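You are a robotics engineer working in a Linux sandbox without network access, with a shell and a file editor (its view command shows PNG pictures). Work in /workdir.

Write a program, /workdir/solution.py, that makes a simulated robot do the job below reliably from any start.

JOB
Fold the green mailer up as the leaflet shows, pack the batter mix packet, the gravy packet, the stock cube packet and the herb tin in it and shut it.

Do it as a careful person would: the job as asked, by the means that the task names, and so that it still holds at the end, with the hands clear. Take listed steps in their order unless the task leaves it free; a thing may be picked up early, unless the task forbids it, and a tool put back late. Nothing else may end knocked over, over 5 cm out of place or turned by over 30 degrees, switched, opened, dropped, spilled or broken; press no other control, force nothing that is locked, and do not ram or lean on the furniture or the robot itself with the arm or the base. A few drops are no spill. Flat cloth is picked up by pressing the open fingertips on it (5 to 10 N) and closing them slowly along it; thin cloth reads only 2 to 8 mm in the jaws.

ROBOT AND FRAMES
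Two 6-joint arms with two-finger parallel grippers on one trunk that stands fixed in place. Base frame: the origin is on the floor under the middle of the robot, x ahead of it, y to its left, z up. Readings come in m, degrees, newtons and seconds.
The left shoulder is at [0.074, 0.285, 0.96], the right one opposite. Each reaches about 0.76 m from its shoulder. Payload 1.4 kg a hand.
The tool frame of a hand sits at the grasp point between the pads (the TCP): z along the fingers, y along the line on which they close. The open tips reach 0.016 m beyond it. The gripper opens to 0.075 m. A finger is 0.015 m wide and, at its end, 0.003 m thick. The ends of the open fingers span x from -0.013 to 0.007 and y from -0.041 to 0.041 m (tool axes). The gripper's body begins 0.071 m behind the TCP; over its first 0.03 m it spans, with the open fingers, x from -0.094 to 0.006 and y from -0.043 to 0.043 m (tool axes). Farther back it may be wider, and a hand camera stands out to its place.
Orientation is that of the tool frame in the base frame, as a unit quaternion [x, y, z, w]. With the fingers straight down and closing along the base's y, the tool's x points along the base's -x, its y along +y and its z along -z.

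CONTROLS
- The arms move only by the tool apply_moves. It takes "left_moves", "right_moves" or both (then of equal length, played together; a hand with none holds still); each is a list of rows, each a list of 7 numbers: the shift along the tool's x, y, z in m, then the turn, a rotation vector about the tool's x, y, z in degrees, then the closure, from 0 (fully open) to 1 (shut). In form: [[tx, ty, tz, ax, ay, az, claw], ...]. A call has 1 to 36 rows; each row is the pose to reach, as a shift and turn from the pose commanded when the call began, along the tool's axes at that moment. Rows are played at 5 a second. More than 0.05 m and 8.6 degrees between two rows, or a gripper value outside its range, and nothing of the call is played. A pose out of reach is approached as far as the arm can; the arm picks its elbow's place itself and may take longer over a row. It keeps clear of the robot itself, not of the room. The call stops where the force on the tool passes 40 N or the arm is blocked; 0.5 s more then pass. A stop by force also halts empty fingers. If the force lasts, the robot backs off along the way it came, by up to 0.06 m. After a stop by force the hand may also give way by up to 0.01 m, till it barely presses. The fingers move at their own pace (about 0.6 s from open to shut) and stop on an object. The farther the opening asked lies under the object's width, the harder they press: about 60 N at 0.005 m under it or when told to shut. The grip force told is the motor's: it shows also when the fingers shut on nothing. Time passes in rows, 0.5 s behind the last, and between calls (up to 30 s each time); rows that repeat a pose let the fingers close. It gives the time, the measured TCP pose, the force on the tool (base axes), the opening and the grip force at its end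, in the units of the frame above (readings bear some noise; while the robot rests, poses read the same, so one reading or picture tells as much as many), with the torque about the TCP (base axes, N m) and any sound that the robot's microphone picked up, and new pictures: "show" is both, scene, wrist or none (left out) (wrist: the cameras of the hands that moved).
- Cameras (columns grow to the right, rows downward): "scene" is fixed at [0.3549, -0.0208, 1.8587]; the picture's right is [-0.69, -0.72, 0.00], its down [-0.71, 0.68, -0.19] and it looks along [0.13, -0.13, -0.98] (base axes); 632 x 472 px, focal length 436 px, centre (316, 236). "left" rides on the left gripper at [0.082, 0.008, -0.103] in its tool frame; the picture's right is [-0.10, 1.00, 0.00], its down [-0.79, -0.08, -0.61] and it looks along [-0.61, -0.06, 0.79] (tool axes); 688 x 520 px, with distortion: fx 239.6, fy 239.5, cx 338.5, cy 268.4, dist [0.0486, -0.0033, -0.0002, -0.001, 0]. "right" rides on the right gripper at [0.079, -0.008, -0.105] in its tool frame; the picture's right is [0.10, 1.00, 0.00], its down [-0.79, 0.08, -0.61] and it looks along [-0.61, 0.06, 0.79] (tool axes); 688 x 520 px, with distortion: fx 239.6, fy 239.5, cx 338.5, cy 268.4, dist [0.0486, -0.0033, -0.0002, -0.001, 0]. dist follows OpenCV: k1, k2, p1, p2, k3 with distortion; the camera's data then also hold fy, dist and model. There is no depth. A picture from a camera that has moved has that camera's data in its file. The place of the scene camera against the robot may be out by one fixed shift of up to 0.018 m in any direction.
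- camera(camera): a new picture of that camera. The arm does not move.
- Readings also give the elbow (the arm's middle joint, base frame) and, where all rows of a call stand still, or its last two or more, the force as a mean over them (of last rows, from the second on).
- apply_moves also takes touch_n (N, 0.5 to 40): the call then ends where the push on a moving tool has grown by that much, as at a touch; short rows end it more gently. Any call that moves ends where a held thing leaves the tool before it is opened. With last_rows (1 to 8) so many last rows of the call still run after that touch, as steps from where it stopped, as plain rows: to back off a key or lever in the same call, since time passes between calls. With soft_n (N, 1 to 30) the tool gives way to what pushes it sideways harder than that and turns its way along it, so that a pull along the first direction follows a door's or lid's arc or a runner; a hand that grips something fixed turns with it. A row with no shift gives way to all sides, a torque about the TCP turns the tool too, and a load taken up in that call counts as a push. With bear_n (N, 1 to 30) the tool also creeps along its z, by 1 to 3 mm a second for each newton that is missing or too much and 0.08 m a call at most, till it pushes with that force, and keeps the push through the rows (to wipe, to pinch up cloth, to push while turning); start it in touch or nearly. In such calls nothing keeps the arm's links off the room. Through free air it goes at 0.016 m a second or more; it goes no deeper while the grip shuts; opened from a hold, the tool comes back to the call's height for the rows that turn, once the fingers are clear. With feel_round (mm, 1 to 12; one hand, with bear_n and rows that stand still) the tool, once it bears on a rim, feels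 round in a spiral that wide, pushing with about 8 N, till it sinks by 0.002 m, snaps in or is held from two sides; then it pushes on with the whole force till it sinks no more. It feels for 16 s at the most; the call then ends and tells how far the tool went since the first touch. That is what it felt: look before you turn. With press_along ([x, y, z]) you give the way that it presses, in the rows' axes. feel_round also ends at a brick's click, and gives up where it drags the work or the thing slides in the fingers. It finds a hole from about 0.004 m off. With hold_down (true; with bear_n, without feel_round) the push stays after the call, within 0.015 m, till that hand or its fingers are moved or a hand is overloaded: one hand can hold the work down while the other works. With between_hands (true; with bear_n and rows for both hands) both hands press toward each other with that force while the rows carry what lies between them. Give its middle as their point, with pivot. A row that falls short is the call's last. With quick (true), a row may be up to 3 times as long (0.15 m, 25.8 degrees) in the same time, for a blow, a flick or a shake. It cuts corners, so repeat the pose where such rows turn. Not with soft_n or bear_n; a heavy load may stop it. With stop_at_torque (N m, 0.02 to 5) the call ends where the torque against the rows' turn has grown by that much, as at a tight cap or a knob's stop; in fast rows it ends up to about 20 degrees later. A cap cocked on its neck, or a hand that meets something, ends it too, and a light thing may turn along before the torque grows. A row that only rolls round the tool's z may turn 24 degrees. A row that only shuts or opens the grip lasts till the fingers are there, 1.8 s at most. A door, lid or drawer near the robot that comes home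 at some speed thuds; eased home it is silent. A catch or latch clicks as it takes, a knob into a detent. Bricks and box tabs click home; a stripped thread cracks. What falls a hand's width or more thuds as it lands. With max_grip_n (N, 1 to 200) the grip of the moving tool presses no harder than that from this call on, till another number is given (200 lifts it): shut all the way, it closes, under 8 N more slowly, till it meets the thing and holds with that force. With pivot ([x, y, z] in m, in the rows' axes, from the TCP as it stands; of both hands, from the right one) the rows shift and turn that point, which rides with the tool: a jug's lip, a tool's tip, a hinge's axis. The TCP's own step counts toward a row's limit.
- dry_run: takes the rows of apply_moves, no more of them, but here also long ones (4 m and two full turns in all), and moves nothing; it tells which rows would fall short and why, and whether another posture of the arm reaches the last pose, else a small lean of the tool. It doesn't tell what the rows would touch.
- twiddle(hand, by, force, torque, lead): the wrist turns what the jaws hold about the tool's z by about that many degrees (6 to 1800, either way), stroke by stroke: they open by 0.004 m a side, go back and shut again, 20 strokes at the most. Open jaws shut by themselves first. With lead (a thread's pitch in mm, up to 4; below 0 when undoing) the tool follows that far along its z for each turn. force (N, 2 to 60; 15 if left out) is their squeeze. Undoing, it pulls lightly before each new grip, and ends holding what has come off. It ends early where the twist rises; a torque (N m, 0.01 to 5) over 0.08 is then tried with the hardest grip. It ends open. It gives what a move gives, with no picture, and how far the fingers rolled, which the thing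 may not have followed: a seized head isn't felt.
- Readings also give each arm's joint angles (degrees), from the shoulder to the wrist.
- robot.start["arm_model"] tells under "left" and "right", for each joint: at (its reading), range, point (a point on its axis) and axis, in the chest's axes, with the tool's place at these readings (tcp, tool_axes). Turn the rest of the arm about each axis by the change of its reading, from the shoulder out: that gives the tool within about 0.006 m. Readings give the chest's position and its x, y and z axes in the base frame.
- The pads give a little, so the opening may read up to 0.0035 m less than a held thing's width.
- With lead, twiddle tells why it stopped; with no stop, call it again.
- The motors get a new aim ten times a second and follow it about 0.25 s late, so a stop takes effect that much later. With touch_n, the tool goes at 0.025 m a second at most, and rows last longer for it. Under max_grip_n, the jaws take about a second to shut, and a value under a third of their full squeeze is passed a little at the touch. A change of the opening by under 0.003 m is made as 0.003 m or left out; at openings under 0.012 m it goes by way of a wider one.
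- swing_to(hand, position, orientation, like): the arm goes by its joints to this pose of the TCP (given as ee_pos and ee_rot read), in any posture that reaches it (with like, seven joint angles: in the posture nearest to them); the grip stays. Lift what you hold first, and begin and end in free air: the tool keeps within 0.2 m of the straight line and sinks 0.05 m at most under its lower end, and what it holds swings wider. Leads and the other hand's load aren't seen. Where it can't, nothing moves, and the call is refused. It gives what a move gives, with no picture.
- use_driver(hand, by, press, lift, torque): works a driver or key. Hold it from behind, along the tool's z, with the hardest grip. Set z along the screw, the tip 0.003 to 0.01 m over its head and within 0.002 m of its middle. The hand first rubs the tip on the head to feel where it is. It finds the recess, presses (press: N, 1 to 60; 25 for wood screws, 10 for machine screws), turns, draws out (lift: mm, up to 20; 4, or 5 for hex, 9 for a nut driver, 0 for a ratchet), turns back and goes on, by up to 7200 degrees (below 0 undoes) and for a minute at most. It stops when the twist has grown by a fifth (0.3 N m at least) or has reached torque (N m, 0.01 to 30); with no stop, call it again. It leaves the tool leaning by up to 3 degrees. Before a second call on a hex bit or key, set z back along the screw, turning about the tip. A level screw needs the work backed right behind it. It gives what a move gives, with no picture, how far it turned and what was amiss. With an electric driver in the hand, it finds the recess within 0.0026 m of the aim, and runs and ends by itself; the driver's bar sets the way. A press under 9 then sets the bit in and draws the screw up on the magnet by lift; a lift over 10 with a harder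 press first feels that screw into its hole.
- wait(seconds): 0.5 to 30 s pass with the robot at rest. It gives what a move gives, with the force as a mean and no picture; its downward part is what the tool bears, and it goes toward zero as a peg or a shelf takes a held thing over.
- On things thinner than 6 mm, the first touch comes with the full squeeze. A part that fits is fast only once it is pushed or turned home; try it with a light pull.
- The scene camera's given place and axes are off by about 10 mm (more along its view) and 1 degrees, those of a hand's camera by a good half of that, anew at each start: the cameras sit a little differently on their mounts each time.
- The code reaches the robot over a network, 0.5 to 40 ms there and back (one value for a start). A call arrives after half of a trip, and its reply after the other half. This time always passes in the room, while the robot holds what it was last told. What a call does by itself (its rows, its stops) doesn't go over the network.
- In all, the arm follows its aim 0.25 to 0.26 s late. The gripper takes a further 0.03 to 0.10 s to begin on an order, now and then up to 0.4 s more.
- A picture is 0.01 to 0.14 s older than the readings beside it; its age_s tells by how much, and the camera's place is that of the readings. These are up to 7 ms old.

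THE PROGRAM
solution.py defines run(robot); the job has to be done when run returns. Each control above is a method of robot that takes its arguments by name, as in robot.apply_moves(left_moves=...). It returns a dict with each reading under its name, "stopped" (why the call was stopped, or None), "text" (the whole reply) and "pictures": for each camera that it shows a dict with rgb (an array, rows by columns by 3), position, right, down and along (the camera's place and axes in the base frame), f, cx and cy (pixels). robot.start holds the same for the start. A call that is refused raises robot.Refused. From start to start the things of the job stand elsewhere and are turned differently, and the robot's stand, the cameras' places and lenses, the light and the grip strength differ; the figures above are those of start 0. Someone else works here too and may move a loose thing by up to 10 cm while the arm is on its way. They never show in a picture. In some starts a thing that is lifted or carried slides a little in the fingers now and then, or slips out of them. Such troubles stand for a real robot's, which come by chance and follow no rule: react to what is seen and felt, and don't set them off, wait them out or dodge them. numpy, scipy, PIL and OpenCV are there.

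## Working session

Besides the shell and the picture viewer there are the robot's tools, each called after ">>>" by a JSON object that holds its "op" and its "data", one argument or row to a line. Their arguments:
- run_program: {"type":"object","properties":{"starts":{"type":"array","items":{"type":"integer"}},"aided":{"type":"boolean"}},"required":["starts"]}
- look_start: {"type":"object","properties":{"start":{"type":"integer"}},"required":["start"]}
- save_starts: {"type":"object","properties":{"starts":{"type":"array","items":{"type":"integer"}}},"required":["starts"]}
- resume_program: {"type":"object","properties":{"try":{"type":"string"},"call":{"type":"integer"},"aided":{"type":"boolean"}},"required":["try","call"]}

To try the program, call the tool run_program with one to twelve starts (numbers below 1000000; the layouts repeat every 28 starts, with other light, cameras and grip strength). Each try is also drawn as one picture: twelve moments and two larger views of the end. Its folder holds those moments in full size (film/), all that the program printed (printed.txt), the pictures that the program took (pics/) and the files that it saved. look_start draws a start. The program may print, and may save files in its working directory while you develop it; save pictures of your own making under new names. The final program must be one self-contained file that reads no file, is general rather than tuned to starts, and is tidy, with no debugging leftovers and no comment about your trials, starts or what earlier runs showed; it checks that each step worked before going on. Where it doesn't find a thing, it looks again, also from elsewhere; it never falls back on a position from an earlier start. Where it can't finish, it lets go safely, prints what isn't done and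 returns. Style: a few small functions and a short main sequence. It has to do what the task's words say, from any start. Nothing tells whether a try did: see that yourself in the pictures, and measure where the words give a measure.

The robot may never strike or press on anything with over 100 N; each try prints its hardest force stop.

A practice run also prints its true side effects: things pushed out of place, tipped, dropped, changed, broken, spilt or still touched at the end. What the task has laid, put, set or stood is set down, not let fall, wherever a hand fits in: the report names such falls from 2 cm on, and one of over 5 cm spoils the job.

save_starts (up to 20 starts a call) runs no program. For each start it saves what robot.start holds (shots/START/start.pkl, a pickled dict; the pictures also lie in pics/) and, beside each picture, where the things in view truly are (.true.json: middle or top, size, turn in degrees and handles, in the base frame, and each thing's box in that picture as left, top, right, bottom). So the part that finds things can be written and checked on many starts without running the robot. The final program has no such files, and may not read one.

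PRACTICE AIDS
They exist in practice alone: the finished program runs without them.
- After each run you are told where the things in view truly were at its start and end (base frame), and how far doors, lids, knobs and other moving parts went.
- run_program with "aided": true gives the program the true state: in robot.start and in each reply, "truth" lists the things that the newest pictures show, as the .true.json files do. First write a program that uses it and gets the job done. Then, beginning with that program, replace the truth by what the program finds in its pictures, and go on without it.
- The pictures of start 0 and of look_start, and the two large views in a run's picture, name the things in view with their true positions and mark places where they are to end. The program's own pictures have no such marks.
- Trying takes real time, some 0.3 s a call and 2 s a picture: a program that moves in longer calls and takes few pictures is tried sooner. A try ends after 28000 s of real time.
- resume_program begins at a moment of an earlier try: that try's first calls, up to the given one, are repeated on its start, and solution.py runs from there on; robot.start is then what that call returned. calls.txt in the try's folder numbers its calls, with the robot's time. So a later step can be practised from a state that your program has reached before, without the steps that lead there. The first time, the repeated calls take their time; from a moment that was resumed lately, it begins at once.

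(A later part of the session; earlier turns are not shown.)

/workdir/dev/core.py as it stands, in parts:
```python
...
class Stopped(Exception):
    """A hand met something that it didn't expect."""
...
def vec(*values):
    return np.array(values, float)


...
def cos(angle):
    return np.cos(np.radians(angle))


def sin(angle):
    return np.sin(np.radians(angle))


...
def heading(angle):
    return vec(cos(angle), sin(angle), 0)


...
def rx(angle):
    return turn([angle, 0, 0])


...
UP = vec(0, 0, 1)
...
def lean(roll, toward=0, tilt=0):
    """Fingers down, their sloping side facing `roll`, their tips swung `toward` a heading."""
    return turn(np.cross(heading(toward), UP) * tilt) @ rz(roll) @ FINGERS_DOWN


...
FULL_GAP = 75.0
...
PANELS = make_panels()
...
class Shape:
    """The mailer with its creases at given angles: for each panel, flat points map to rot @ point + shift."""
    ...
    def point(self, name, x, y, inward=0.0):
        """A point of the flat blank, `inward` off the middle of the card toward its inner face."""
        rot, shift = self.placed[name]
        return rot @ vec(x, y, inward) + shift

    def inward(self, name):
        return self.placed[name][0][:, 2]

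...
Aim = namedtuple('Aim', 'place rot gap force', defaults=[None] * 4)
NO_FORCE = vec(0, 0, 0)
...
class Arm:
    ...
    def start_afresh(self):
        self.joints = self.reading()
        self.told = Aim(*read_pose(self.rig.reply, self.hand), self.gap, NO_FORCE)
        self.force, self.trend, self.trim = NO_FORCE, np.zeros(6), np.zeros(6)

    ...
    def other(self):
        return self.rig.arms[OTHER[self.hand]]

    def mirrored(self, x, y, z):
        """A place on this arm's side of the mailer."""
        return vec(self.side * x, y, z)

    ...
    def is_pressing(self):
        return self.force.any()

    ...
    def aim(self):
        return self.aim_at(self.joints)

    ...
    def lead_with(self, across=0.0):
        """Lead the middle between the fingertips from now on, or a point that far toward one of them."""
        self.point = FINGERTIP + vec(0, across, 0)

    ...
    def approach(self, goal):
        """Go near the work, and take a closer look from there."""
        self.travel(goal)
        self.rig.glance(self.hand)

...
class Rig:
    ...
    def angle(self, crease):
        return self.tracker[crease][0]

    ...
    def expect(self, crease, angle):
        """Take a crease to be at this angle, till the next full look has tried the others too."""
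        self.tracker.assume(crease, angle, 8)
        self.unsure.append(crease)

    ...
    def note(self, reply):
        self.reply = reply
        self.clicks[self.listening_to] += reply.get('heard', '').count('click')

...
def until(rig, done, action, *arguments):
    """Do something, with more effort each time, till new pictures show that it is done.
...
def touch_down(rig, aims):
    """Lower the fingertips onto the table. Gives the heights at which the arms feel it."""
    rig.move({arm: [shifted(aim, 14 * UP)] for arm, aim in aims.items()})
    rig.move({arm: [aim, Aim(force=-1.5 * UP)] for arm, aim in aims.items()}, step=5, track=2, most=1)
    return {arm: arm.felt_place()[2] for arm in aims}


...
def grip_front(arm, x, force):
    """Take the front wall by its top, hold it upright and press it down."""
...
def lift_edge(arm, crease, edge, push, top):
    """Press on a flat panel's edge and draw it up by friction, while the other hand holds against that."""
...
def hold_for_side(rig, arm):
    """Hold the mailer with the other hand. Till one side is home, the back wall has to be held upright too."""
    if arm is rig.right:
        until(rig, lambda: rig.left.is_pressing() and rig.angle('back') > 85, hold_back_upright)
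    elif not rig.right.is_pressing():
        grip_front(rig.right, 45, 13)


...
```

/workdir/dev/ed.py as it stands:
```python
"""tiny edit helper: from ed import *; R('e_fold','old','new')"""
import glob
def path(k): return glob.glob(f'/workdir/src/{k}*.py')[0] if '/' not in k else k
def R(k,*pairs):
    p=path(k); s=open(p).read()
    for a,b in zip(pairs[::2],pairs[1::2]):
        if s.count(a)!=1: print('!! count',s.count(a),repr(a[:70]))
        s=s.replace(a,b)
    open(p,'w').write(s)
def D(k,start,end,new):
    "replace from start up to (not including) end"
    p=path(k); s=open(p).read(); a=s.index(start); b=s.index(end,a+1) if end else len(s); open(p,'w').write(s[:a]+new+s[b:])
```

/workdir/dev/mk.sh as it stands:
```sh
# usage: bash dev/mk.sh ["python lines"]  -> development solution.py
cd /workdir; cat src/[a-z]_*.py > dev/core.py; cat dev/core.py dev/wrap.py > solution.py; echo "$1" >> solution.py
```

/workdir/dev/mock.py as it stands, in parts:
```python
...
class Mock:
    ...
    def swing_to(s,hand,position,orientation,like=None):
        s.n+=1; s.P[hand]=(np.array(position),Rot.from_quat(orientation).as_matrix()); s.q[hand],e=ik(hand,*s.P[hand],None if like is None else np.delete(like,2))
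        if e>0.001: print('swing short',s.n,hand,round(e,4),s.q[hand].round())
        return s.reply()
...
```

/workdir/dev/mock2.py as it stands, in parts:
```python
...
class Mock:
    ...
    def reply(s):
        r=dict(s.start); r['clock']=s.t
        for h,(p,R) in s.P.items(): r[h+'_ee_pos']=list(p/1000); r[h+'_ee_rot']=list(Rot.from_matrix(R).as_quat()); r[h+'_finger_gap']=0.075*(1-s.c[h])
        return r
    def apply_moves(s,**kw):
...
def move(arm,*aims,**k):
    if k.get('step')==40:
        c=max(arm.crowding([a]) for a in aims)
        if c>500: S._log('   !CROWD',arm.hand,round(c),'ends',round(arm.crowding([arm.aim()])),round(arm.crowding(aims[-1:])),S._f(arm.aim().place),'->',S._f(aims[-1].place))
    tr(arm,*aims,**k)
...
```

```bash
cd /workdir/dev; python3 - <<'E'
from ed import *
R('d','''                self.note(self.robot.apply_moves(**moves, **options))
                if self.reply['stopped']:
''','''                self.note(self.robot.apply_moves(**moves, **options))
                if 'out of reach' in self.reply['text']:
                    self.fall_short()
                if self.reply['stopped']:
''','''    def play(self, orders''','''    def fall_short(self):
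        """A row was out of reach: tell the arms to stay where they are, so that it is known what they were told."""
        for hand, arm in self.arms.items():
            self.note(self.robot.swing_to(hand=hand, position=self.reply[hand + '_ee_pos'],
                                          orientation=self.reply[hand + '_ee_rot'], like=self.reply[hand + '_joint angles']))
            arm.start_afresh()
        raise Stopped('a pose was out of reach')

    def play(self, orders''')
R('d','''            self.note(self.robot.swing_to(hand=hand, position=self.reply[hand + '_ee_pos'],
                                          orientation=self.reply[hand + '_ee_rot'], like=self.reply[hand + '_joint angles']))
            arm.start_afresh()
''','''            arm.start_afresh()
            self.note(self.robot.swing_to(hand=hand, position=self.reply[hand + '_ee_pos'],
                                          orientation=self.reply[hand + '_ee_rot'], like=self.reply[hand + '_joint angles']))
''')
D('e','def lift_edge(','# ---------------------------------------------------------------- the front and','''def lift_edge(arm, crease, edge, push, top):
    """Press on a flat panel's edge and draw it up by friction, while the other hand holds against that.

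    The finger leaves the table slowly, so that it has slid against the edge before it rises.
    """
    def lifting(angle):
        return Aim(edge + reach * (sin(angle) * UP - (1 - cos(angle)) * out),
                   force=push * (np.interp(angle, [0, 22, 66], [0.1, 0.27, -0.27]) * UP
                                 - np.interp(angle, [45, 66], [1, 0.7]) * out))

    def with_counter(aims):
        return {arm: aims, arm.other: [Aim(force=holding - 0.6 * (aim.force @ out) * out) for aim in aims]}

    rig, panel, holding = arm.rig, PANELS[crease], arm.other.aim().force
    out, rot = heading(panel.outward), lean((panel.outward + 90) % 180, panel.outward + 180, 8)
    reach = (edge - vec(*panel.hinge, 0)) @ out
    arm.lead_with(np.sign(rot[:, 1] @ out) * FULL_GAP / 2)
    arm.approach(Aim(edge + 9 * out + 70 * UP, rot, FULL_GAP))
    edge = edge + touch_down(rig, {arm: Aim(edge + 9 * out)})[arm] * UP - 3 * out
    rig.expect(crease, top / 2 - 3)
    rig.move(with_counter([Aim(edge, force=-3 * out - 1.5 * UP)]), step=4, hold=0)
    rig.move(with_counter([lifting(0), lifting(8)]), step=0.7, force_step=1, hold=0)
    rig.move(with_counter([*map(lifting, np.linspace(14, top, 7))]), step=5, force_step=3, hold=5)
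    rig.move(with_counter([Aim(lifting(top).place + 15 * out - 20 * UP, force=NO_FORCE),
                           Aim(edge + 18 * out + 35 * UP, force=NO_FORCE)]), step=10, force_step=5, hold=0)
    arm.move(Aim(edge + 10 * out + 80 * UP), hold=0)


''')
R('e','arm.move(Aim(force=-20 * UP), force_step=4, hold=2)','arm.move(Aim(force=-15 * UP), force_step=4, hold=2)',
'for x in range(-30, 1, 6) for y in range(0, 81, 8)','for x in range(-18, 1, 6) for y in range(0, 81, 8)')
D('e','def hold_for_side(','def seat_side','''def hold_for_side(arm):
    if not arm.other.is_pressing():
        grip_front(arm.other, 45, 14)


def lift_side_edge(rig, arm, effort):
    hold_for_side(arm)
    lift_edge(arm, arm.hand + ' top', arm.mirrored(243, -10, 0), 9 + 1.5 * effort, 62)
    rig.expect(arm.hand + ' outer', 3)


def beside_wall(arm, tilt, outer_angle):
    """Jaws across the side wall, the hand leaning forward to keep clear of the lid."""
    return rx(np.interp(outer_angle, [30, 75], [0, 28])) @ lean(90, 90 + 90 * arm.side, tilt)


def crease_outer_wall(rig, arm, effort):
    """Reach under the side and raise it part of the way."""
    def at(angle, reach, force):
        shape = Shape({outer: angle})
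        return Aim(shape.point(outer, arm.side * (108 + reach), -25, -4), force=force * shape.inward(outer))

    outer = arm.hand + ' outer'
    until(rig, lambda: rig.shape().point(arm.hand + ' inner', arm.side * 243, 0)[2] > 18, lift_side_edge, arm)
    hold_for_side(arm)
    arm.approach(Aim(arm.mirrored(270, -25, 60), beside_wall(arm, 42, 0), 0))
    arm.move(Aim(arm.mirrored(252, -25, 10)), step=12, track=3)
    rig.expect(outer, 20)
    arm.move(at(3.5, 125, 0), at(5, 92, 0), at(12, 84, 2), at(22, 68, 4), at(32, 58, 5), at(42 + 5 * effort, 56, 4),
             step=10, track=2, hold=4)
    arm.move(at(25, 65, 0), at(10, 100, 0), Aim(arm.mirrored(255, -25, 35)), Aim(arm.mirrored(265, -25, 110)),
             step=20, force_step=4, hold=0)


def roll_side(rig, arm):
    """Push the side up by its inner wall, and bend that over the ears between the open jaws."""
    def at(outer_angle, top_angle, inner_angle, tilt, gap, force):
        shape = Shape({arm.hand + ' outer': outer_angle, arm.hand + ' top': top_angle, inner: inner_angle})
        rot = beside_wall(arm, tilt, outer_angle)
        place = shape.point(inner, arm.side * 222, -12, -2) - arm.side * gap / 2 * rot[:, 1]
        return Aim(place, rot, gap, force * shape.inward(inner))

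    inner = arm.hand + ' inner'
    arm.approach(Aim(arm.mirrored(270, -12, 90), beside_wall(arm, 42, 0), 0))
    arm.move(Aim(arm.mirrored(250, -12, 50)), grip=15, hold=0)
    arm.move(*(at(*row) for row in (
        (12, 28, 3, 42, 0, 0), (30, 38, 8, 40, 0, 2), (45, 42, 9, 33, 0, 2.5), (60, 45, 9, 27, 15, 2.5),
        (75, 48, 9, 24, 35, 3), (90, 52, 10, 24, 55, 4), (90, 70, 10, 20, 64, 4), (90, 86, 10, 18, 66, 4),
        (90, 100, 10, 15, 66, 4), (90, 100, 25, 12, 63, 3), (90, 96, 42, 8, 58, 3), (90, 90, 60, 5, 46, 3),
        (90, 86, 78, 1, 32, 3))), step=10, turn_step=8, track=2, hold=0)


''')
R('e','''    hold_for_side(rig, arm)
    arm.approach(Aim(vec(-150''','''    hold_for_side(arm)
    arm.approach(Aim(vec(-150''','''    until(rig, lambda: rig.shape().point(arm.hand + ' inner', arm.side * 243, 0)[2] > 18, lift_side_edge, arm)
    hold_for_side(rig, arm)
    rig.listening_to''','''    until(rig, lambda: rig.angle(arm.hand + ' outer') > 11, crease_outer_wall, arm)
    if arm is rig.right:
        until(rig, lambda: rig.left.is_pressing() and rig.angle('back') > 85, hold_back_upright)
    hold_for_side(arm)
    rig.listening_to''')
E
sed -i "s/r=dict(s.start); r\['clock'\]=s.t/r=dict(s.start); r['clock']=s.t; r['text']=''/" mock2.py
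cd ..; bash dev/mk.sh; python3 dev/mock2.py 21; grep -E "IK!|TRUNK|CROWD|EXC|LONG|GAP" /tmp/mock/log.txt | cut -c1-150 | head -30; bash dev/mk.sh "RESUME='/workdir/runs/092_start9/st/266.pkl'; VERBOSE=('roll_side',); STOP=r' [23]$|fold_side \w+ 1'"
```

```text
== #486 END t=738 real=8
mock done 486 calls 110 pictures 738 s
#325 crease_outer_wall l(-268 -27 118) e(-3 -2 8) F(0 0 0) g0 IK!2
#447 travel<approach l(26 99 245) e(1 5 -6) F(0 0 0) g64 IK!4
```

>>> {"op": "resume_program", "data": {
  "try": "092_start9",
  "call": 266,
  "aided": true
}}

```text
start 9: the program ran to its end; ended at 469 s after 56 calls; force stops 0; side effects: kit box front is still touched; picture: runs/094_start9/film.png
truly, at the start (base frame, m): green mailer middle [0.304, 0.133, 0.741], turned -74.0 degrees; batter mix packet middle [0.22, -0.234, 0.755], turned 101.0 degrees; green mailer inside top [0.307, 0.134, 0.743], turned -74.0 degrees; gravy packet middle [0.293, -0.224, 0.754], turned 96.0 degrees; stock cube packet middle [0.366, -0.213, 0.753], turned 100.0 degrees; herb tin middle [0.44, -0.202, 0.754], turned 95.0 degrees; green mailer front wall middle [0.209, 0.105, 0.741], turned to 0.0 degrees (shut 90.0, open 0.0); green mailer right front ear middle [0.248, -0.024, 0.741], turned to -0.0 degrees (shut 90.0, open 0.0); green mailer right outer wall middle [0.343, -0.003, 0.741], turned to 0.0 degrees (shut 90.0, open 0.0); small steel tray middle [0.327, -0.219, 0.746], turned 98.0 degrees; green mailer right wall top middle [0.353, -0.037, 0.741], turned to 0.0 degrees (shut 90.0, open 0.0); green mailer back wall middle [0.399, 0.161, 0.741], turned to -0.0 degrees (shut 90.0, open 0.0); green mailer right inner wall middle [0.363, -0.071,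 0.741], turned to 0.0 degrees (shut 90.0, open 0.0); green mailer right back ear middle [0.435, 0.031, 0.741], turned to 0.0 degrees (shut 90.0, open 0.0); green mailer left front ear middle [0.172, 0.234, 0.741], turned to -0.0 degrees (shut 90.0, open 0.0); green mailer left outer wall middle [0.264, 0.268, 0.741], turned to 0.0 degrees (shut 90.0, open 0.0)
truly, at the end (base frame, m): green mailer middle [0.375, 0.195, 0.742], turned -89.0 degrees; batter mix packet middle [0.22, -0.234, 0.755], turned 101.0 degrees; green mailer inside top [0.379, 0.195, 0.743], turned -89.0 degrees; gravy packet middle [0.293, -0.224, 0.754], turned 96.0 degrees; stock cube packet middle [0.366, -0.213, 0.753], turned 100.0 degrees; herb tin middle [0.44, -0.202, 0.754], turned 95.0 degrees; green mailer front wall middle [0.308, 0.194, 0.774], turned to 88.3 degrees (shut 90.0, open 0.0); green mailer left front ear middle [0.336, 0.301, 0.774], turned to 87.3 degrees (shut 90.0, open 0.0); green mailer left outer wall middle [0.372, 0.336, 0.742], turned to 0.0 degrees (shut 90.0, open 0.0); green mailer right inner wall middle [0.378, 0.009, 0.778], turned to 27.1 degrees (shut 90.0, open 0.0); green mailer left back ear middle [0.429, 0.303, 0.784], turned to 85.2 degrees (shut 90.0, open 0.0); green mailer left wall top middle [0.372, 0.372, 0.742], turned to 0.0 degrees (shut 90.0, open 0.0); green mailer right front ear middle [0.339, 0.087, 0.774], turned to 85.0 degrees (shut 90.0, open 0.0); green mailer right wall top middle [0.378, 0.019, 0.744], turned to 49.0 degrees (shut 90.0, open 0.0); green mailer back wall middle [0.458, 0.196, 0.77], turned to 59.9 degrees (shut 90.0, open 0.0); green mailer right outer wall middle [0.378, 0.054, 0.742], turned to -0.0 degrees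 (shut 90.0, open 0.0)
truly, parts that move: green mailer front wall turns from 90 (shut) to 0 (open) degrees: 0 at the start, 0 to 153.1 on the way, 88.3 at the end; green mailer right front ear turns from 90 (shut) to 0 (open) degrees: -0 at the start, -51.4 to 155.5 on the way, 85 at the end; green mailer right outer wall turns from 90 (shut) to 0 (open) degrees: 0 at the start, 0 to 11.7 on the way, -0 at the end; green mailer right wall top turns from 90 (shut) to 0 (open) degrees: 0 at the start, 0 to 89.5 on the way, 49 at the end; green mailer back wall turns from 90 (shut) to 0 (open) degrees: -0 at the start, -0.1 to 100.2 on the way, 59.9 at the end; green mailer right inner wall turns from 90 (shut) to 0 (open) degrees: 0 at the start, -0.2 to 55.6 on the way, 27.1 at the end; green mailer right back ear turns from 90 (shut) to 0 (open) degrees: 0 at the start, -1.5 to 145.3 on the way, 83.5 at the end; green mailer left front ear turns from 90 (shut) to 0 (open) degrees: -0 at the start, -51.4 to 151.7 on the way, 87.3 at the end
== #322 crease_outer_wall right 2 t=469 real=871
```

```bash
cd /workdir; ls; ls runs | tail -10; cat runs/094_start9/log.txt | cut -c1-260 | head -80
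```

```text
dev
pics
runs
shots
solution.py
src
src_091
start0
view
091_start12
091_start21
091_start7
091_start9
092_start12
092_start21
092_start7
092_start9
093_start21
094_start9
== #266 fold_side right 0 t=390 real=641
== #266 crease_outer_wall right 0 t=390 real=641
== #266 lift_side_edge right 0 t=390 real=641
#268 LOOK l 0.83 d(-1 1 -1) err(6 -9 -1)
#270 grip_front l(-45 -66 42) e(0 1 1) F(-1 0 0) g38 
#271 grip l(-45 -66 41) e(0 1 0) F(-1 0 0) g2
#272 grip_front l(-46 -67 41) e(-1 1 -1) F(-2 0 12) g2 
#274 LOOK r 0.95 d(0 -1 0) err(6 -10 -1)
#275 touch_down r(251 -12 15) e(-1 -2 1) F(0 0 1) g75 
#278 touch_down r(251 -10 1) e(-1 0 1) F(-2 0 6) g74 
#279 lift_edge r(240 -12 2) e(0 -2 1) F(4 -1 2) g75 l(-46 -68 41) e(-1 1 -1) F(-3 1 14) g2 
#280 lift_edge r(236 -10 7) e(-3 0 -4) F(8 0 -2) g75 l(-44 -68 41) e(0 0 0) F(-8 0 14) g2 
#281 lift_edge r(179 -6 61) e(-24 4 -2) F(4 -2 1) g75 l(-45 -68 41) e(0 0 0) F(-4 0 13) g2 M+(-1 2 1 t0) RO=9 RT=21 RI=56 
#282 lift_edge r(257 -12 34) e(-1 -2 -2) F(-3 2 -1) g75 l(-46 -69 41) e(-2 0 -1) F(-1 -1 15) g2 RO=1 RT=8 RI=27 
#283 lift_edge r(250 -7 81) e(0 3 0) F(1 0 -2) g75 
#286 LOOK sr 0.83 at(380 179 -91) err(5 -8 -2) RO~-1/1 RT~34/8
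#288 LOOK r 0.93 d(-1 -2 1) err(5 -9 -2)
#290 crease_outer_wall r(253 -30 6) e(1 -5 -4) F(1 -1 1) g0 
#300 crease_outer_wall r(137 -22 48) e(-16 3 12) F(1 1 -1) g0 M+(-8 0 0 t0) RO=3 RT=81 RI=49 
#301 crease_outer_wall r(265 -23 109) e(0 2 -1) F(0 -1 -2) g0 RT=42 RI=27 
#304 LOOK sr 0.84 at(381 187 -90) err(6 -8 -1) RO~-1/3
== #304 crease_outer_wall right 1 t=447 real=808
#305 travel<approach r(270 -25 59) e(0 0 -1) F(-1 0 1) g0 RO=-0 
#306 LOOK r 0.85 d(0 -1 0) err(6 -8 -1)
#308 crease_outer_wall r(253 -26 8) e(1 -1 -2) F(1 -1 1) g0 
#318 crease_outer_wall r(147 -25 40) e(-2 0 1) F(2 0 0) g0 RO=6 RT=89 RI=44 
#319 crease_outer_wall r(265 -24 106) e(0 1 -4) F(-1 0 0) g0 RO=-0 RT=49 RI=27 
#322 LOOK sr 0.83 at(381 187 -90) err(6 -8 -1) RO~3/-0
== #322 crease_outer_wall right 2 t=469 real=871
```

```bash
cd /workdir; cat src/a_base.py src/b_model.py
```

```text
"""Fold the green mailer, pack the three packets and the herb tin in it, and shut it.

A model of the mailer's panels is fitted to the pictures. The fit tells where the mailer
lies, how far each crease is folded, and how far the arms are off their readings. Each
step is planned from that fit, checked with new pictures, and repeated if it fell short.

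Lengths are in mm, angles in degrees and forces in N. In the mailer's frame the origin
lies on the table under the middle of its floor, x points to its right wall and y to its lid.
"""
import re
from collections import Counter, namedtuple

import cv2
import numpy as np
from scipy.ndimage import map_coordinates
from scipy.optimize import least_squares
from scipy.spatial.distance import cdist
from scipy.spatial.transform import Rotation

TABLE = 740.0
SIDE = {'left': -1, 'right': 1}
OTHER = {'left': 'right', 'right': 'left'}


class Unfinished(Exception):
    """A step that can't be done."""


class Stopped(Exception):
    """A hand met something that it didn't expect."""


# ---------------------------------------------------------------- geometry

def vec(*values):
    return np.array(values, float)


def unit(v):
    return v / (np.linalg.norm(v, axis=-1, keepdims=True) + 1e-12)


def cos(angle):
    return np.cos(np.radians(angle))


def sin(angle):
    return np.sin(np.radians(angle))


def atan(y, x):
    return np.degrees(np.arctan2(y, x))


def heading(angle):
    return vec(cos(angle), sin(angle), 0)


def turn(rotation_vector):
    return cv2.Rodrigues(np.radians(np.array(rotation_vector, float)))[0]


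def turn_between(a, b):
    """The rotation vector, in a's axes, that takes orientation a to b."""
    return np.degrees(cv2.Rodrigues(a.T @ b)[0].ravel())


def rx(angle):
    return turn([angle, 0, 0])


def rz(angle):
    return turn([0, 0, angle])


def blend(a, b, share):
    return a @ turn(share * turn_between(a, b))


def box_distance(points, low, high):
    return np.linalg.norm(points - np.clip(points, low, high), axis=-1)


UP = vec(0, 0, 1)
FINGERS_DOWN = np.diag([-1.0, 1, -1])


def lean(roll, toward=0, tilt=0):
    """Fingers down, their sloping side facing `roll`, their tips swung `toward` a heading."""
    return turn(np.cross(heading(toward), UP) * tilt) @ rz(roll) @ FINGERS_DOWN


# ---------------------------------------------------------------- the arms' build

JOINT_LOW = vec(-148, -88, 2, -88, 2, -118)
JOINT_HIGH = vec(173, 118, 175, 88, 178, 118)
JOINT_ZERO = vec(0, 0, 90, 90, 90, 0)
JOINT_POINTS = vec((60, 0, 919.1), (80, 0, 960), (80, 0, 1224), (325, 0, 1284), (325, 0, 1210), (325, 0, 1174.7))
JOINT_STIFFNESS = vec(80, 80, 80, 10, 10, 10) * 1000 * np.pi / 180    # N mm a degree
FINGERTIP = vec(-3, 0, 16)
FULL_GAP = 75.0
TRUNK = vec((-70, -430, 830), (170, 430, 890))

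Posture = namedtuple('Posture', 'tcp rot points axes')


def posture(hand, joints):
    """The tool's pose and the joints' axes in the base frame."""
    s = -SIDE[hand]
    shoulder = vec(0, 300 * s, 0)
    rest_axes = vec((0, 0, -s), (0, 1, 0), (0, 1, 0), (0, 1, 0), (s, 0, 0), (0, 0, s))
    rot, shift, points, axes = np.eye(3), shoulder, [], []
    for point, axis, angle in zip(JOINT_POINTS, rest_axes, joints - JOINT_ZERO):
        points.append(rot @ point + shift)
        axes.append(rot @ axis)
        rot = rot @ turn(axis * angle)
        shift = points[-1] - rot @ point
    return Posture(rot @ vec(281, 0, 1043.7) + shift, rot @ FINGERS_DOWN, np.array(points), np.array(axes))


def joints_for(hand, tcp, rot):
    """The joint angles of a tool pose. Those of a pose out of reach lie outside their range."""
    s = -SIDE[hand]
    wrist = tcp + rot @ vec(-44, 0, -166.3) - vec(60, 300 * s, 960)
    azimuth = atan(wrist[1], wrist[0])
    m = rz(-azimuth) @ rot @ FINGERS_DOWN
    pitch, swing, roll = atan(m[0, 2], m[2, 2]), atan(-m[1, 2], np.hypot(m[1, 0], m[1, 1])), atan(m[1, 0], m[1, 1])
    out, up = np.hypot(*wrist[:2]) - 20 + 74 * sin(pitch), wrist[2] + 74 * cos(pitch)
    upper, fore = 264, np.hypot(245, 60)
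    elbow = np.degrees(np.arccos(np.clip((out ** 2 + up ** 2 - upper ** 2 - fore ** 2) / (2 * upper * fore), -1, 1)))
    lift = atan(out, up) - atan(fore * sin(elbow), upper + fore * cos(elbow))
    bend = elbow + atan(60, 245) if elbow > 0 else upper + fore - np.hypot(out, up)
    return vec(-s * azimuth, lift, bend, pitch - lift - bend + 180, 90 + s * swing, s * roll)


def joint_room(joints):
    """How far the nearest joint is from its limit; a stretched elbow counts as one."""
    return min((joints - JOINT_LOW).min(), (JOINT_HIGH - joints).min(), joints[2] - 25)


def nearest_joints(hand, place, rot, point, errors):
    """Joint readings that bring a point of the tool to a place, giving up some lean if need be."""
    true = joints_for(hand, place - rot @ point, rot)
    error = errors(true - errors(true))
    if joint_room(true - error) >= 3:
        return true - error

    def miss(joints):
        pose = posture(hand, joints + error)
        return np.r_[pose.tcp + pose.rot @ point - place, 0.3 * turn_between(pose.rot, rot)]

    low, high = JOINT_LOW + vec(3, 3, 26, 3, 3, 3), JOINT_HIGH - 3
    return least_squares(miss, np.clip(true - error, low + 1, high - 1), bounds=(low, high), max_nfev=30).x


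def weight_torques(hand, joints):
    """What the arm's own weight loads each joint with, in N m."""
    pose = posture(hand, joints)
    p = pose.points
    links = ((1.2, (p[1] + p[2]) / 2), (1.0, (p[2] + p[3]) / 2), (0.45, p[4]), (0.4, p[5]),
             (0.6, pose.tcp + pose.rot @ vec(-40, 0, -110)))
    levers = np.cross(pose.axes, UP)
    torques = np.zeros(6)
    for carried_by, (mass, middle) in enumerate(links, 2):
        torques[:carried_by] += mass * 9.81e-3 * np.sum((middle - p) * levers, axis=1)[:carried_by]
    return torques


def arm_balls(hand, joints, gap):
    """Middles and radii of balls that fill the arm. The last three are its camera and bracket."""
    pose = posture(hand, joints)
    p = pose.points
    limbs = [*np.linspace(p[1], p[2], 6), *np.linspace(p[2], p[3], 6)[1:], p[4] + 30 * -SIDE[hand] * pose.axes[4]]
    tool = [(-44, 0, z, 38) for z in (-165, -135)]
    tool += [(x, y, -90, 26) for x in (-72, -44, -16) for y in (-28, 28)]
    for s in (-1, 1):
        tool += [(x, s * (gap / 2 + y), z, r) for x, y, z, r in
                 ((-3, 1, 11, 6), (-6, 1, 0, 9), (-11, 1, -14, 13), (-10, 4, -34, 16), (-28, 4, -36, 16),
                  (-12, 8, -58, 18), (-44, 8, -60, 18))]
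    tool = np.array(tool + [(25, 0, -112, 16), (52, 0, -118, 16), (86, 0, -112, 28)])
    middles = np.r_[limbs, pose.tcp + tool[:, :3] @ pose.rot.T]
    return middles, np.r_[np.full(len(limbs), 46), tool[:, 3]]


# ---------------------------------------------------------------- the mailer's build

CARD = 3.0
Panel = namedtuple('Panel', 'parent hinge outward outline')


def make_panels():
    """The flat blank, with each panel after the one that it hangs on."""
    def whole(half):
        return half + [(-x, y) for x, y in half[::-1]]

    ear = [(105, 69), (162, 69), (166, 73), (166, 113.5), (141, 126), (105, 128.5)]
    wing = [(96.5, 133), (112, 139), (125, 149), (140, 167), (152.3, 188), (152.3, 234), (96.5, 254)]
    panels = {
        'floor': Panel(None, (0, 0), 0, whole([(108, -66.5), (108, 66.5)])),
        'front': Panel('floor', (0, -66.5), -90,
                       whole([(0, -120.5), (7.4, -123.6), (10.5, -131), (105, -131), (105, -66.5)])),
        'back': Panel('floor', (0, 66.5), 90, whole([(105, 66.5), (105, 131)])),
        'lid': Panel('back', (0, 131), 90, whole([(96.5, 131), (96.5, 260.7)])),
        'tuck': Panel('lid', (0, 260.7), 90, whole([(92, 260.7), (92, 299), (89, 309), (82, 316), (72, 319)])),
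    }
    for hand, s in SIDE.items():
        for name, parent, hinge, outline in (
                ('front ear', 'front', 105, [(x, -y) for x, y in ear[::-1]]),
                ('back ear', 'back', 105, ear),
                ('wing', 'lid', 96.5, wing),
                ('outer', 'floor', 108, [(108, -67.3), (173.3, -67.3), (173.3, 67.3), (108, 67.3)]),
                ('top', hand + ' outer', 173.3, [(173.3, -63), (180, -63), (180, 63), (173.3, 63)]),
                ('inner', hand + ' top', 180, [(180, -63), (243, -60), (243, 60), (180, 63)])):
            panels[f'{hand} {name}'] = Panel(parent, (s * hinge, 0), 90 - 90 * s,
                                             [(s * x, y) for x, y in outline[::s]])
    return panels


PANELS = make_panels()
CREASES = list(PANELS)[1:]
PANEL_BOXES = np.array([[(*bound(panel.outline, axis=0), 0) for panel in PANELS.values()] for bound in (np.min, np.max)])
MAP_ORIGIN, MAP_SCALE = vec(260, 140), 2


def hangs_on(name, crease):
    return name is not None and (name == crease or hangs_on(PANELS[name].parent, crease))


def make_panel_map():
    """The flat blank as a picture of panel numbers, with -1 where there is no card."""
    picture = np.full((470 * MAP_SCALE, 520 * MAP_SCALE), -1, np.int16)
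    for number, panel in enumerate(PANELS.values()):
        cv2.fillPoly(picture, [np.int32(np.round((panel.outline + MAP_ORIGIN) * MAP_SCALE))], number)
    return picture


PANEL_MAP = make_panel_map()
MOVED_BY = np.array([[hangs_on(name, crease) for crease in CREASES] for name in PANELS])


def panel_at(flat):
    """The numbers of the panels at points of the flat blank."""
    cell = np.clip((flat[..., :2] + MAP_ORIGIN) * MAP_SCALE + 0.5, 0, vec(*PANEL_MAP.shape[::-1]) - 1).astype(int)
    return PANEL_MAP[cell[..., 1], cell[..., 0]]


Rim = namedtuple('Rim', 'panel flat outward cut')


def make_rim(spacing=6):
    """Points along the panels' outlines; `cut` marks those on an open cut edge."""
    rows = []
    for number, panel in enumerate(PANELS.values()):
        corners = np.c_[panel.outline, np.zeros(len(panel.outline))]
        for a, b in zip(corners, np.roll(corners, -1, axis=0)):
            count = int(np.linalg.norm(b - a) / spacing)
            rows += [(number, a + (b - a) * (k + 0.5) / count, np.cross(unit(b - a), UP)) for k in range(count)]
    panel, flat, outward = map(np.array, zip(*rows))
    tab = (abs(flat[:, 0]) > 242) & (abs(abs(flat[:, 1]) - 35) < 14)
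    return Rim(*(part[~tab] for part in (panel, flat, outward, panel_at(flat + outward) < 0)))


RIM = make_rim()


class Shape:
    """The mailer with its creases at given angles: for each panel, flat points map to rot @ point + shift."""

    def __init__(self, angles, origin=vec(0, 0, 0), yaw=0.0):
        placed = {'floor': (rz(yaw), origin + UP * CARD / 2)}
        self.hinges = []
        for name in CREASES:
            panel = PANELS[name]
            rot, shift = placed[panel.parent]
            hinge, axis = vec(*panel.hinge, 0), heading(panel.outward - 90)
            folded = rot @ turn(axis * angles.get(name, 0))
            placed[name] = (folded, shift + (rot - folded) @ hinge)
            self.hinges.append((rot @ hinge + shift, rot @ axis))
        self.placed = placed
        self.rots, self.shifts = map(np.array, zip(*placed.values()))

    def point(self, name, x, y, inward=0.0):
        """A point of the flat blank, `inward` off the middle of the card toward its inner face."""
        rot, shift = self.placed[name]
        return rot @ vec(x, y, inward) + shift

    def inward(self, name):
        return self.placed[name][0][:, 2]

    def outlines(self):
        return [np.array([self.point(name, *corner) for corner in panel.outline]) for name, panel in PANELS.items()]

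    def distance(self, points):
        flat = (points - self.shifts[:, None]) @ self.rots
        return box_distance(flat, *PANEL_BOXES[:, :, None]).min(axis=0)

    def first_hit(self, eye, targets):
        """Where the rays from the eye meet card, as a share of the way to their targets."""
        start = np.einsum('pij,pi->pj', self.rots, eye - self.shifts)[:, None]
        rays = (targets - eye) @ self.rots
        share = -start[..., 2] / (rays[..., 2] + 1e-9)
        on_card = panel_at(start + share[..., None] * rays) == np.arange(len(PANELS))[:, None]
        return np.where(on_card & (share > 0), share, np.inf).min(axis=0)
```

```bash
cd /workdir; cat src/d_rig.py
```

```text
# ---------------------------------------------------------------- moving the arms

Aim = namedtuple('Aim', 'place rot gap force', defaults=[None] * 4)
NO_FORCE = vec(0, 0, 0)


def between(a, b, share):
    return Aim(a.place + share * (b.place - a.place), blend(a.rot, b.rot, share),
               a.gap + share * (b.gap - a.gap), a.force + share * (b.force - a.force))


def shifted(aim, shift):
    return aim._replace(place=aim.place + shift)


def rows_needed(a, b, step, turn_step, force_step):
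    return int(1 + 0.999 * max(np.linalg.norm(b.place - a.place) / step,
                               np.linalg.norm(turn_between(a.rot, b.rot)) / turn_step,
                               np.linalg.norm(b.force - a.force) / force_step))


def in_rows(starts, paths, *limits):
    """Cut the arms' paths into equally many rows. What an aim leaves out stays as it was."""
    rows = [starts]
    for k in range(max(map(len, paths.values()))):
        last = rows[-1]
        aims = {arm: Aim(*(old if new is None else np.array(new, float)
                           for old, new in zip(last[arm], path[min(k, len(path) - 1)])))
                for arm, path in paths.items()}
        count = max(rows_needed(last[arm], aims[arm], *limits) for arm in aims)
        rows += [{arm: between(last[arm], aims[arm], (n + 1) / count) for arm in aims} for n in range(count)]
    return rows[1:]


class Arm:
    """Leads a point of the tool through aims in the mailer's frame. An aim's force is what the point should exert."""

    def __init__(self, rig, hand):
        self.rig, self.hand, self.side = rig, hand, SIDE[hand]
        self.point, self.gap = FINGERTIP, min(self.opening(), FULL_GAP)
        self.start_afresh()

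    def start_afresh(self):
        self.joints = self.reading()
        self.told = Aim(*read_pose(self.rig.reply, self.hand), self.gap, NO_FORCE)
        self.force, self.trend, self.trim = NO_FORCE, np.zeros(6), np.zeros(6)

    @property
    def other(self):
        return self.rig.arms[OTHER[self.hand]]

    def mirrored(self, x, y, z):
        """A place on this arm's side of the mailer."""
        return vec(self.side * x, y, z)

    def reading(self):
        return read_joints(self.rig.reply, self.hand)

    def opening(self):
        return self.rig.reply[self.hand + '_finger_gap'] * 1000

    def is_pressing(self):
        return self.force.any()

    def errors(self, joints):
        return self.rig.tracker.joint_errors(self.hand, joints)

    def aim_at(self, joints):
        pose, axes = posture(self.hand, joints + self.errors(joints)), self.rig.axes()
        return Aim(self.rig.from_base(pose.tcp + pose.rot @ self.point), axes.T @ pose.rot, self.gap, self.force @ axes)

    def aim(self):
        return self.aim_at(self.joints)

    def felt_place(self):
        return self.aim_at(self.reading()).place

    def joints_at(self, aim):
        return nearest_joints(self.hand, self.rig.to_base(aim.place), self.rig.axes() @ aim.rot, self.point, self.errors)

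    def lead_with(self, across=0.0):
        """Lead the middle between the fingertips from now on, or a point that far toward one of them."""
        self.point = FINGERTIP + vec(0, across, 0)

    def levers(self):
        pose = posture(self.hand, self.joints)
        return np.cross(pose.axes, pose.tcp + pose.rot @ self.point - pose.points)

    def order(self, aim):
        """The pose to ask for, so that the soft, sticky joints bring the point to the aim."""
        joints = self.joints_at(aim)
        self.trend = np.clip(self.trend + np.clip((joints - self.joints) / 0.3, -1, 1), -1, 1)
        self.joints, self.gap, self.force = joints, aim.gap, self.rig.axes() @ aim.force
        friction = vec(0.35, 0.5 + 0.09 * abs(weight_torques(self.hand, joints)[1]), 0.6, 0.7, 0.65, 0.6)
        asked = joints + friction * self.trend + self.levers() @ self.force / JOINT_STIFFNESS + self.trim
        return Aim(*posture(self.hand, np.clip(asked, JOINT_LOW, JOINT_HIGH))[:2], aim.gap, NO_FORCE)

    def catch_up(self, most):
        """Ask for more where a joint trails, up to what makes a force of `most`."""
        limit = most * np.linalg.norm(self.levers(), axis=1) / JOINT_STIFFNESS + 0.7
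        self.trim = np.clip(self.trim + 0.7 * (self.joints - self.reading()), -limit, limit)

    def row(self, order):
        shift = (order.place - self.told.place) @ self.told.rot / 1000
        return np.r_[shift, turn_between(self.told.rot, order.rot), np.clip(1 - order.gap / FULL_GAP, 0, 1)].tolist()

    def move(self, *aims, **options):
        self.rig.move({self: aims}, **options)

    def grip(self, gap, force=None, rows=6):
        """Move the fingers alone."""
        self.gap = gap
        self.rig.play([{self: self.told._replace(gap=gap)}] * rows, force)

    def crowding(self, aims, with_others=True):
        """A measure of how near the arm comes to its limits, the table and the trunk, the mailer and the other arm."""
        shape, total = self.rig.tracker.shape(), 0
        others, other_radii = arm_balls(self.other.hand, self.other.joints, self.other.gap)
        for aim in aims:
            joints = joints_for(self.hand, self.rig.to_base(aim.place - aim.rot @ self.point), self.rig.axes() @ aim.rot)
            middles, radii = arm_balls(self.hand, joints, aim.gap)
            distances = [middles[:, 2] - TABLE - 25, box_distance(middles, *TRUNK)]
            if with_others:
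                distances += [shape.distance(middles), np.min(cdist(middles, others) - other_radii, axis=1)]
            room = np.min(distances - radii, axis=1)
            total += np.sum(np.maximum(25 - room, 0) ** 2) + np.clip(5 - joint_room(joints), 0, 20) ** 2
        return total

    def route(self, places, goal):
        """Aims through the places, the tool turning on the way as its joints would."""
        way = np.cumsum([0, *np.linalg.norm(np.diff(places, axis=0), axis=1) + 1])
        change = self.joints_at(goal) - self.joints
        shares = np.union1d(np.linspace(0, 1, int(2 + max(way[-1] / 35, abs(change).max() / 12))), way / way[-1])
        return [Aim(vec(*(np.interp(share * way[-1], way, column) for column in np.transpose(places))),
                    self.aim_at(self.joints + share * change).rot, goal.gap if share > 0.3 else self.gap, NO_FORCE)
                for share in shares[1:]]

    def travel(self, goal):
        """Go through free air by the roomiest of a few ways."""
        start, end = self.aim().place, goal.place
        aside = self.mirrored(max(230, *self.side * vec(start[0], end[0])), -30, max(140, (start[2] + end[2]) / 2))
        ways = [[], [aside], [start + 60 * UP, aside], [aside, end + 60 * UP]]
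        for height in max(start[2], end[2]) + vec(0, 40, 90):
            ways.append([vec(*start[:2], height), vec(*end[:2], height)])
        routes = [self.route([start, *way, end], goal) for way in ways]
        touched = self.rig.touched
        self.move(*min(routes, key=lambda aims: self.crowding(aims) + 10 * len(aims)), step=40, turn_step=7.5, hold=2)
        self.rig.touched = touched

    def approach(self, goal):
        """Go near the work, and take a closer look from there."""
        self.travel(goal)
        self.rig.glance(self.hand)

    def withdraw(self, gap=None, shift=75 * UP):
        """Ease off, let go, and draw back."""
        self.move(Aim(force=NO_FORCE), force_step=6, hold=2)
        if gap:
            self.grip(gap, rows=3)
        self.move(shifted(self.aim(), shift), hold=0)

    def stand_back(self):
        self.lead_with()
        self.travel(WATCHING[self.hand])


WATCHING = {'left': Aim(vec(-170, -10, 170), lean(150, 10, 35), 0),
            'right': Aim(vec(200, -40, 150), lean(160, 170, 30), 0)}


class Rig:
    """The robot, and what it knows of the mailer."""

    def __init__(self, robot):
        self.robot, self.reply = robot, robot.start
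        self.tracker, self.touched, self.unsure = Tracker(), False, []
        self.spot, self.listening_to, self.clicks = None, None, Counter()
        self.arms = {hand: Arm(self, hand) for hand in SIDE}
        self.left, self.right = self.arms.values()

    def axes(self):
        return rz(self.tracker.frame()[1])

    def to_base(self, place):
        return self.tracker.frame()[0] + place @ self.axes().T

    def from_base(self, place):
        return (place - self.tracker.frame()[0]) @ self.axes()

    def local(self, aim):
        """An aim in the base frame, with its height taken from the table, as one in the mailer's frame."""
        return aim._replace(place=self.from_base(aim.place + TABLE * UP), rot=self.axes().T @ aim.rot)

    def angle(self, crease):
        return self.tracker[crease][0]

    def shape(self, changes=()):
        """The mailer in its own frame, with some of its creases at other angles."""
        return Shape({**self.tracker.angles(), **dict(changes)})

    def view(self, camera):
        return View(camera, self.robot.camera(camera=camera)['pictures'][camera], self.reply)

    def expect(self, crease, angle):
        """Take a crease to be at this angle, till the next full look has tried the others too."""
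        self.tracker.assume(crease, angle, 8)
        self.unsure.append(crease)

    def glance(self, hand):
        if not self.tracker.update([self.view(hand)], [], self.touched):
            self.touched = True
            self.look()
        self.touched = False

    def look(self):
        """Fit the model to new pictures from the scene camera and from each hand that isn't pressing."""
        views = [self.view('scene')] + [self.view(hand) for hand, arm in self.arms.items() if not arm.is_pressing()]
        if not self.tracker.update(views, self.unsure, self.touched):
            raise Stopped("the pictures don't show the mailer as expected")
        self.touched, self.unsure = False, []
        return views

    def wait(self, seconds):
        self.note(self.robot.wait(seconds=seconds))

    def note(self, reply):
        self.reply = reply
        self.clicks[self.listening_to] += reply.get('heard', '').count('click')

    def fall_short(self):
        """A row was out of reach: tell the arms to stay where they are, so that it is known what they were told."""
        for hand, arm in self.arms.items():
            arm.start_afresh()
            self.note(self.robot.swing_to(hand=hand, position=self.reply[hand + '_ee_pos'],
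                                          orientation=self.reply[hand + '_ee_rot'], like=self.reply[hand + '_joint angles']))
        raise Stopped('a pose was out of reach')

    def play(self, orders, grip=None):
        """Send rows of orders. Card that gives in the jaws reads as a lost grip, so go on after such a stop."""
        options = {'max_grip_n': grip} if grip else {}
        for _ in range(4):
            wanted = {arm: arm.told for arm in self.arms.values()}
            paths = {arm: [row[arm] for row in orders] for arm in orders[0]}
            orders = in_rows({arm: arm.told for arm in paths}, paths, 48, 8.4, 1)
            while orders:
                moves = {arm.hand + '_moves': [arm.row(row[arm]) for row in orders[:36]] for arm in paths}
                self.note(self.robot.apply_moves(**moves, **options))
                if 'out of reach' in self.reply['text']:
                    self.fall_short()
                if self.reply['stopped']:
                    break
                for arm in paths:
                    arm.told = orders[:36][-1][arm]
                orders = orders[36:]
            if not orders:
                return
            if 'left the tool' not in self.reply['stopped']:
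                break
            done = int(re.search(r'row (\d+)', self.reply['stopped'])[1]) - 1
            orders = [{**wanted, **row} for row in orders[min(done, len(orders) - 1):]]
            for arm in wanted:
                arm.told = Aim(*read_pose(self.reply, arm.hand), orders[0][arm].gap, NO_FORCE)
        for arm in self.arms.values():
            arm.start_afresh()
        raise Stopped(self.reply['stopped'])

    def move(self, paths, step=25, turn_step=5, force_step=2, hold=1, track=0, most=4, keep=False, grip=None):
        """Lead the arms along their paths. With `track`, make up for their lag after every so many rows."""
        rows = in_rows({arm: arm.aim() for arm in paths}, paths, step, turn_step, force_step)
        rows += rows[-1:] * hold
        self.touched = True
        for arm in paths:
            arm.trim = arm.trim * bool(track or keep)
        for first in range(0, len(rows), track or len(rows)):
            self.play([{arm: arm.order(aim) for arm, aim in row.items()} for row in rows[first:][:track or None]], grip)
            for arm in paths if track else ():
                arm.catch_up(most)
```

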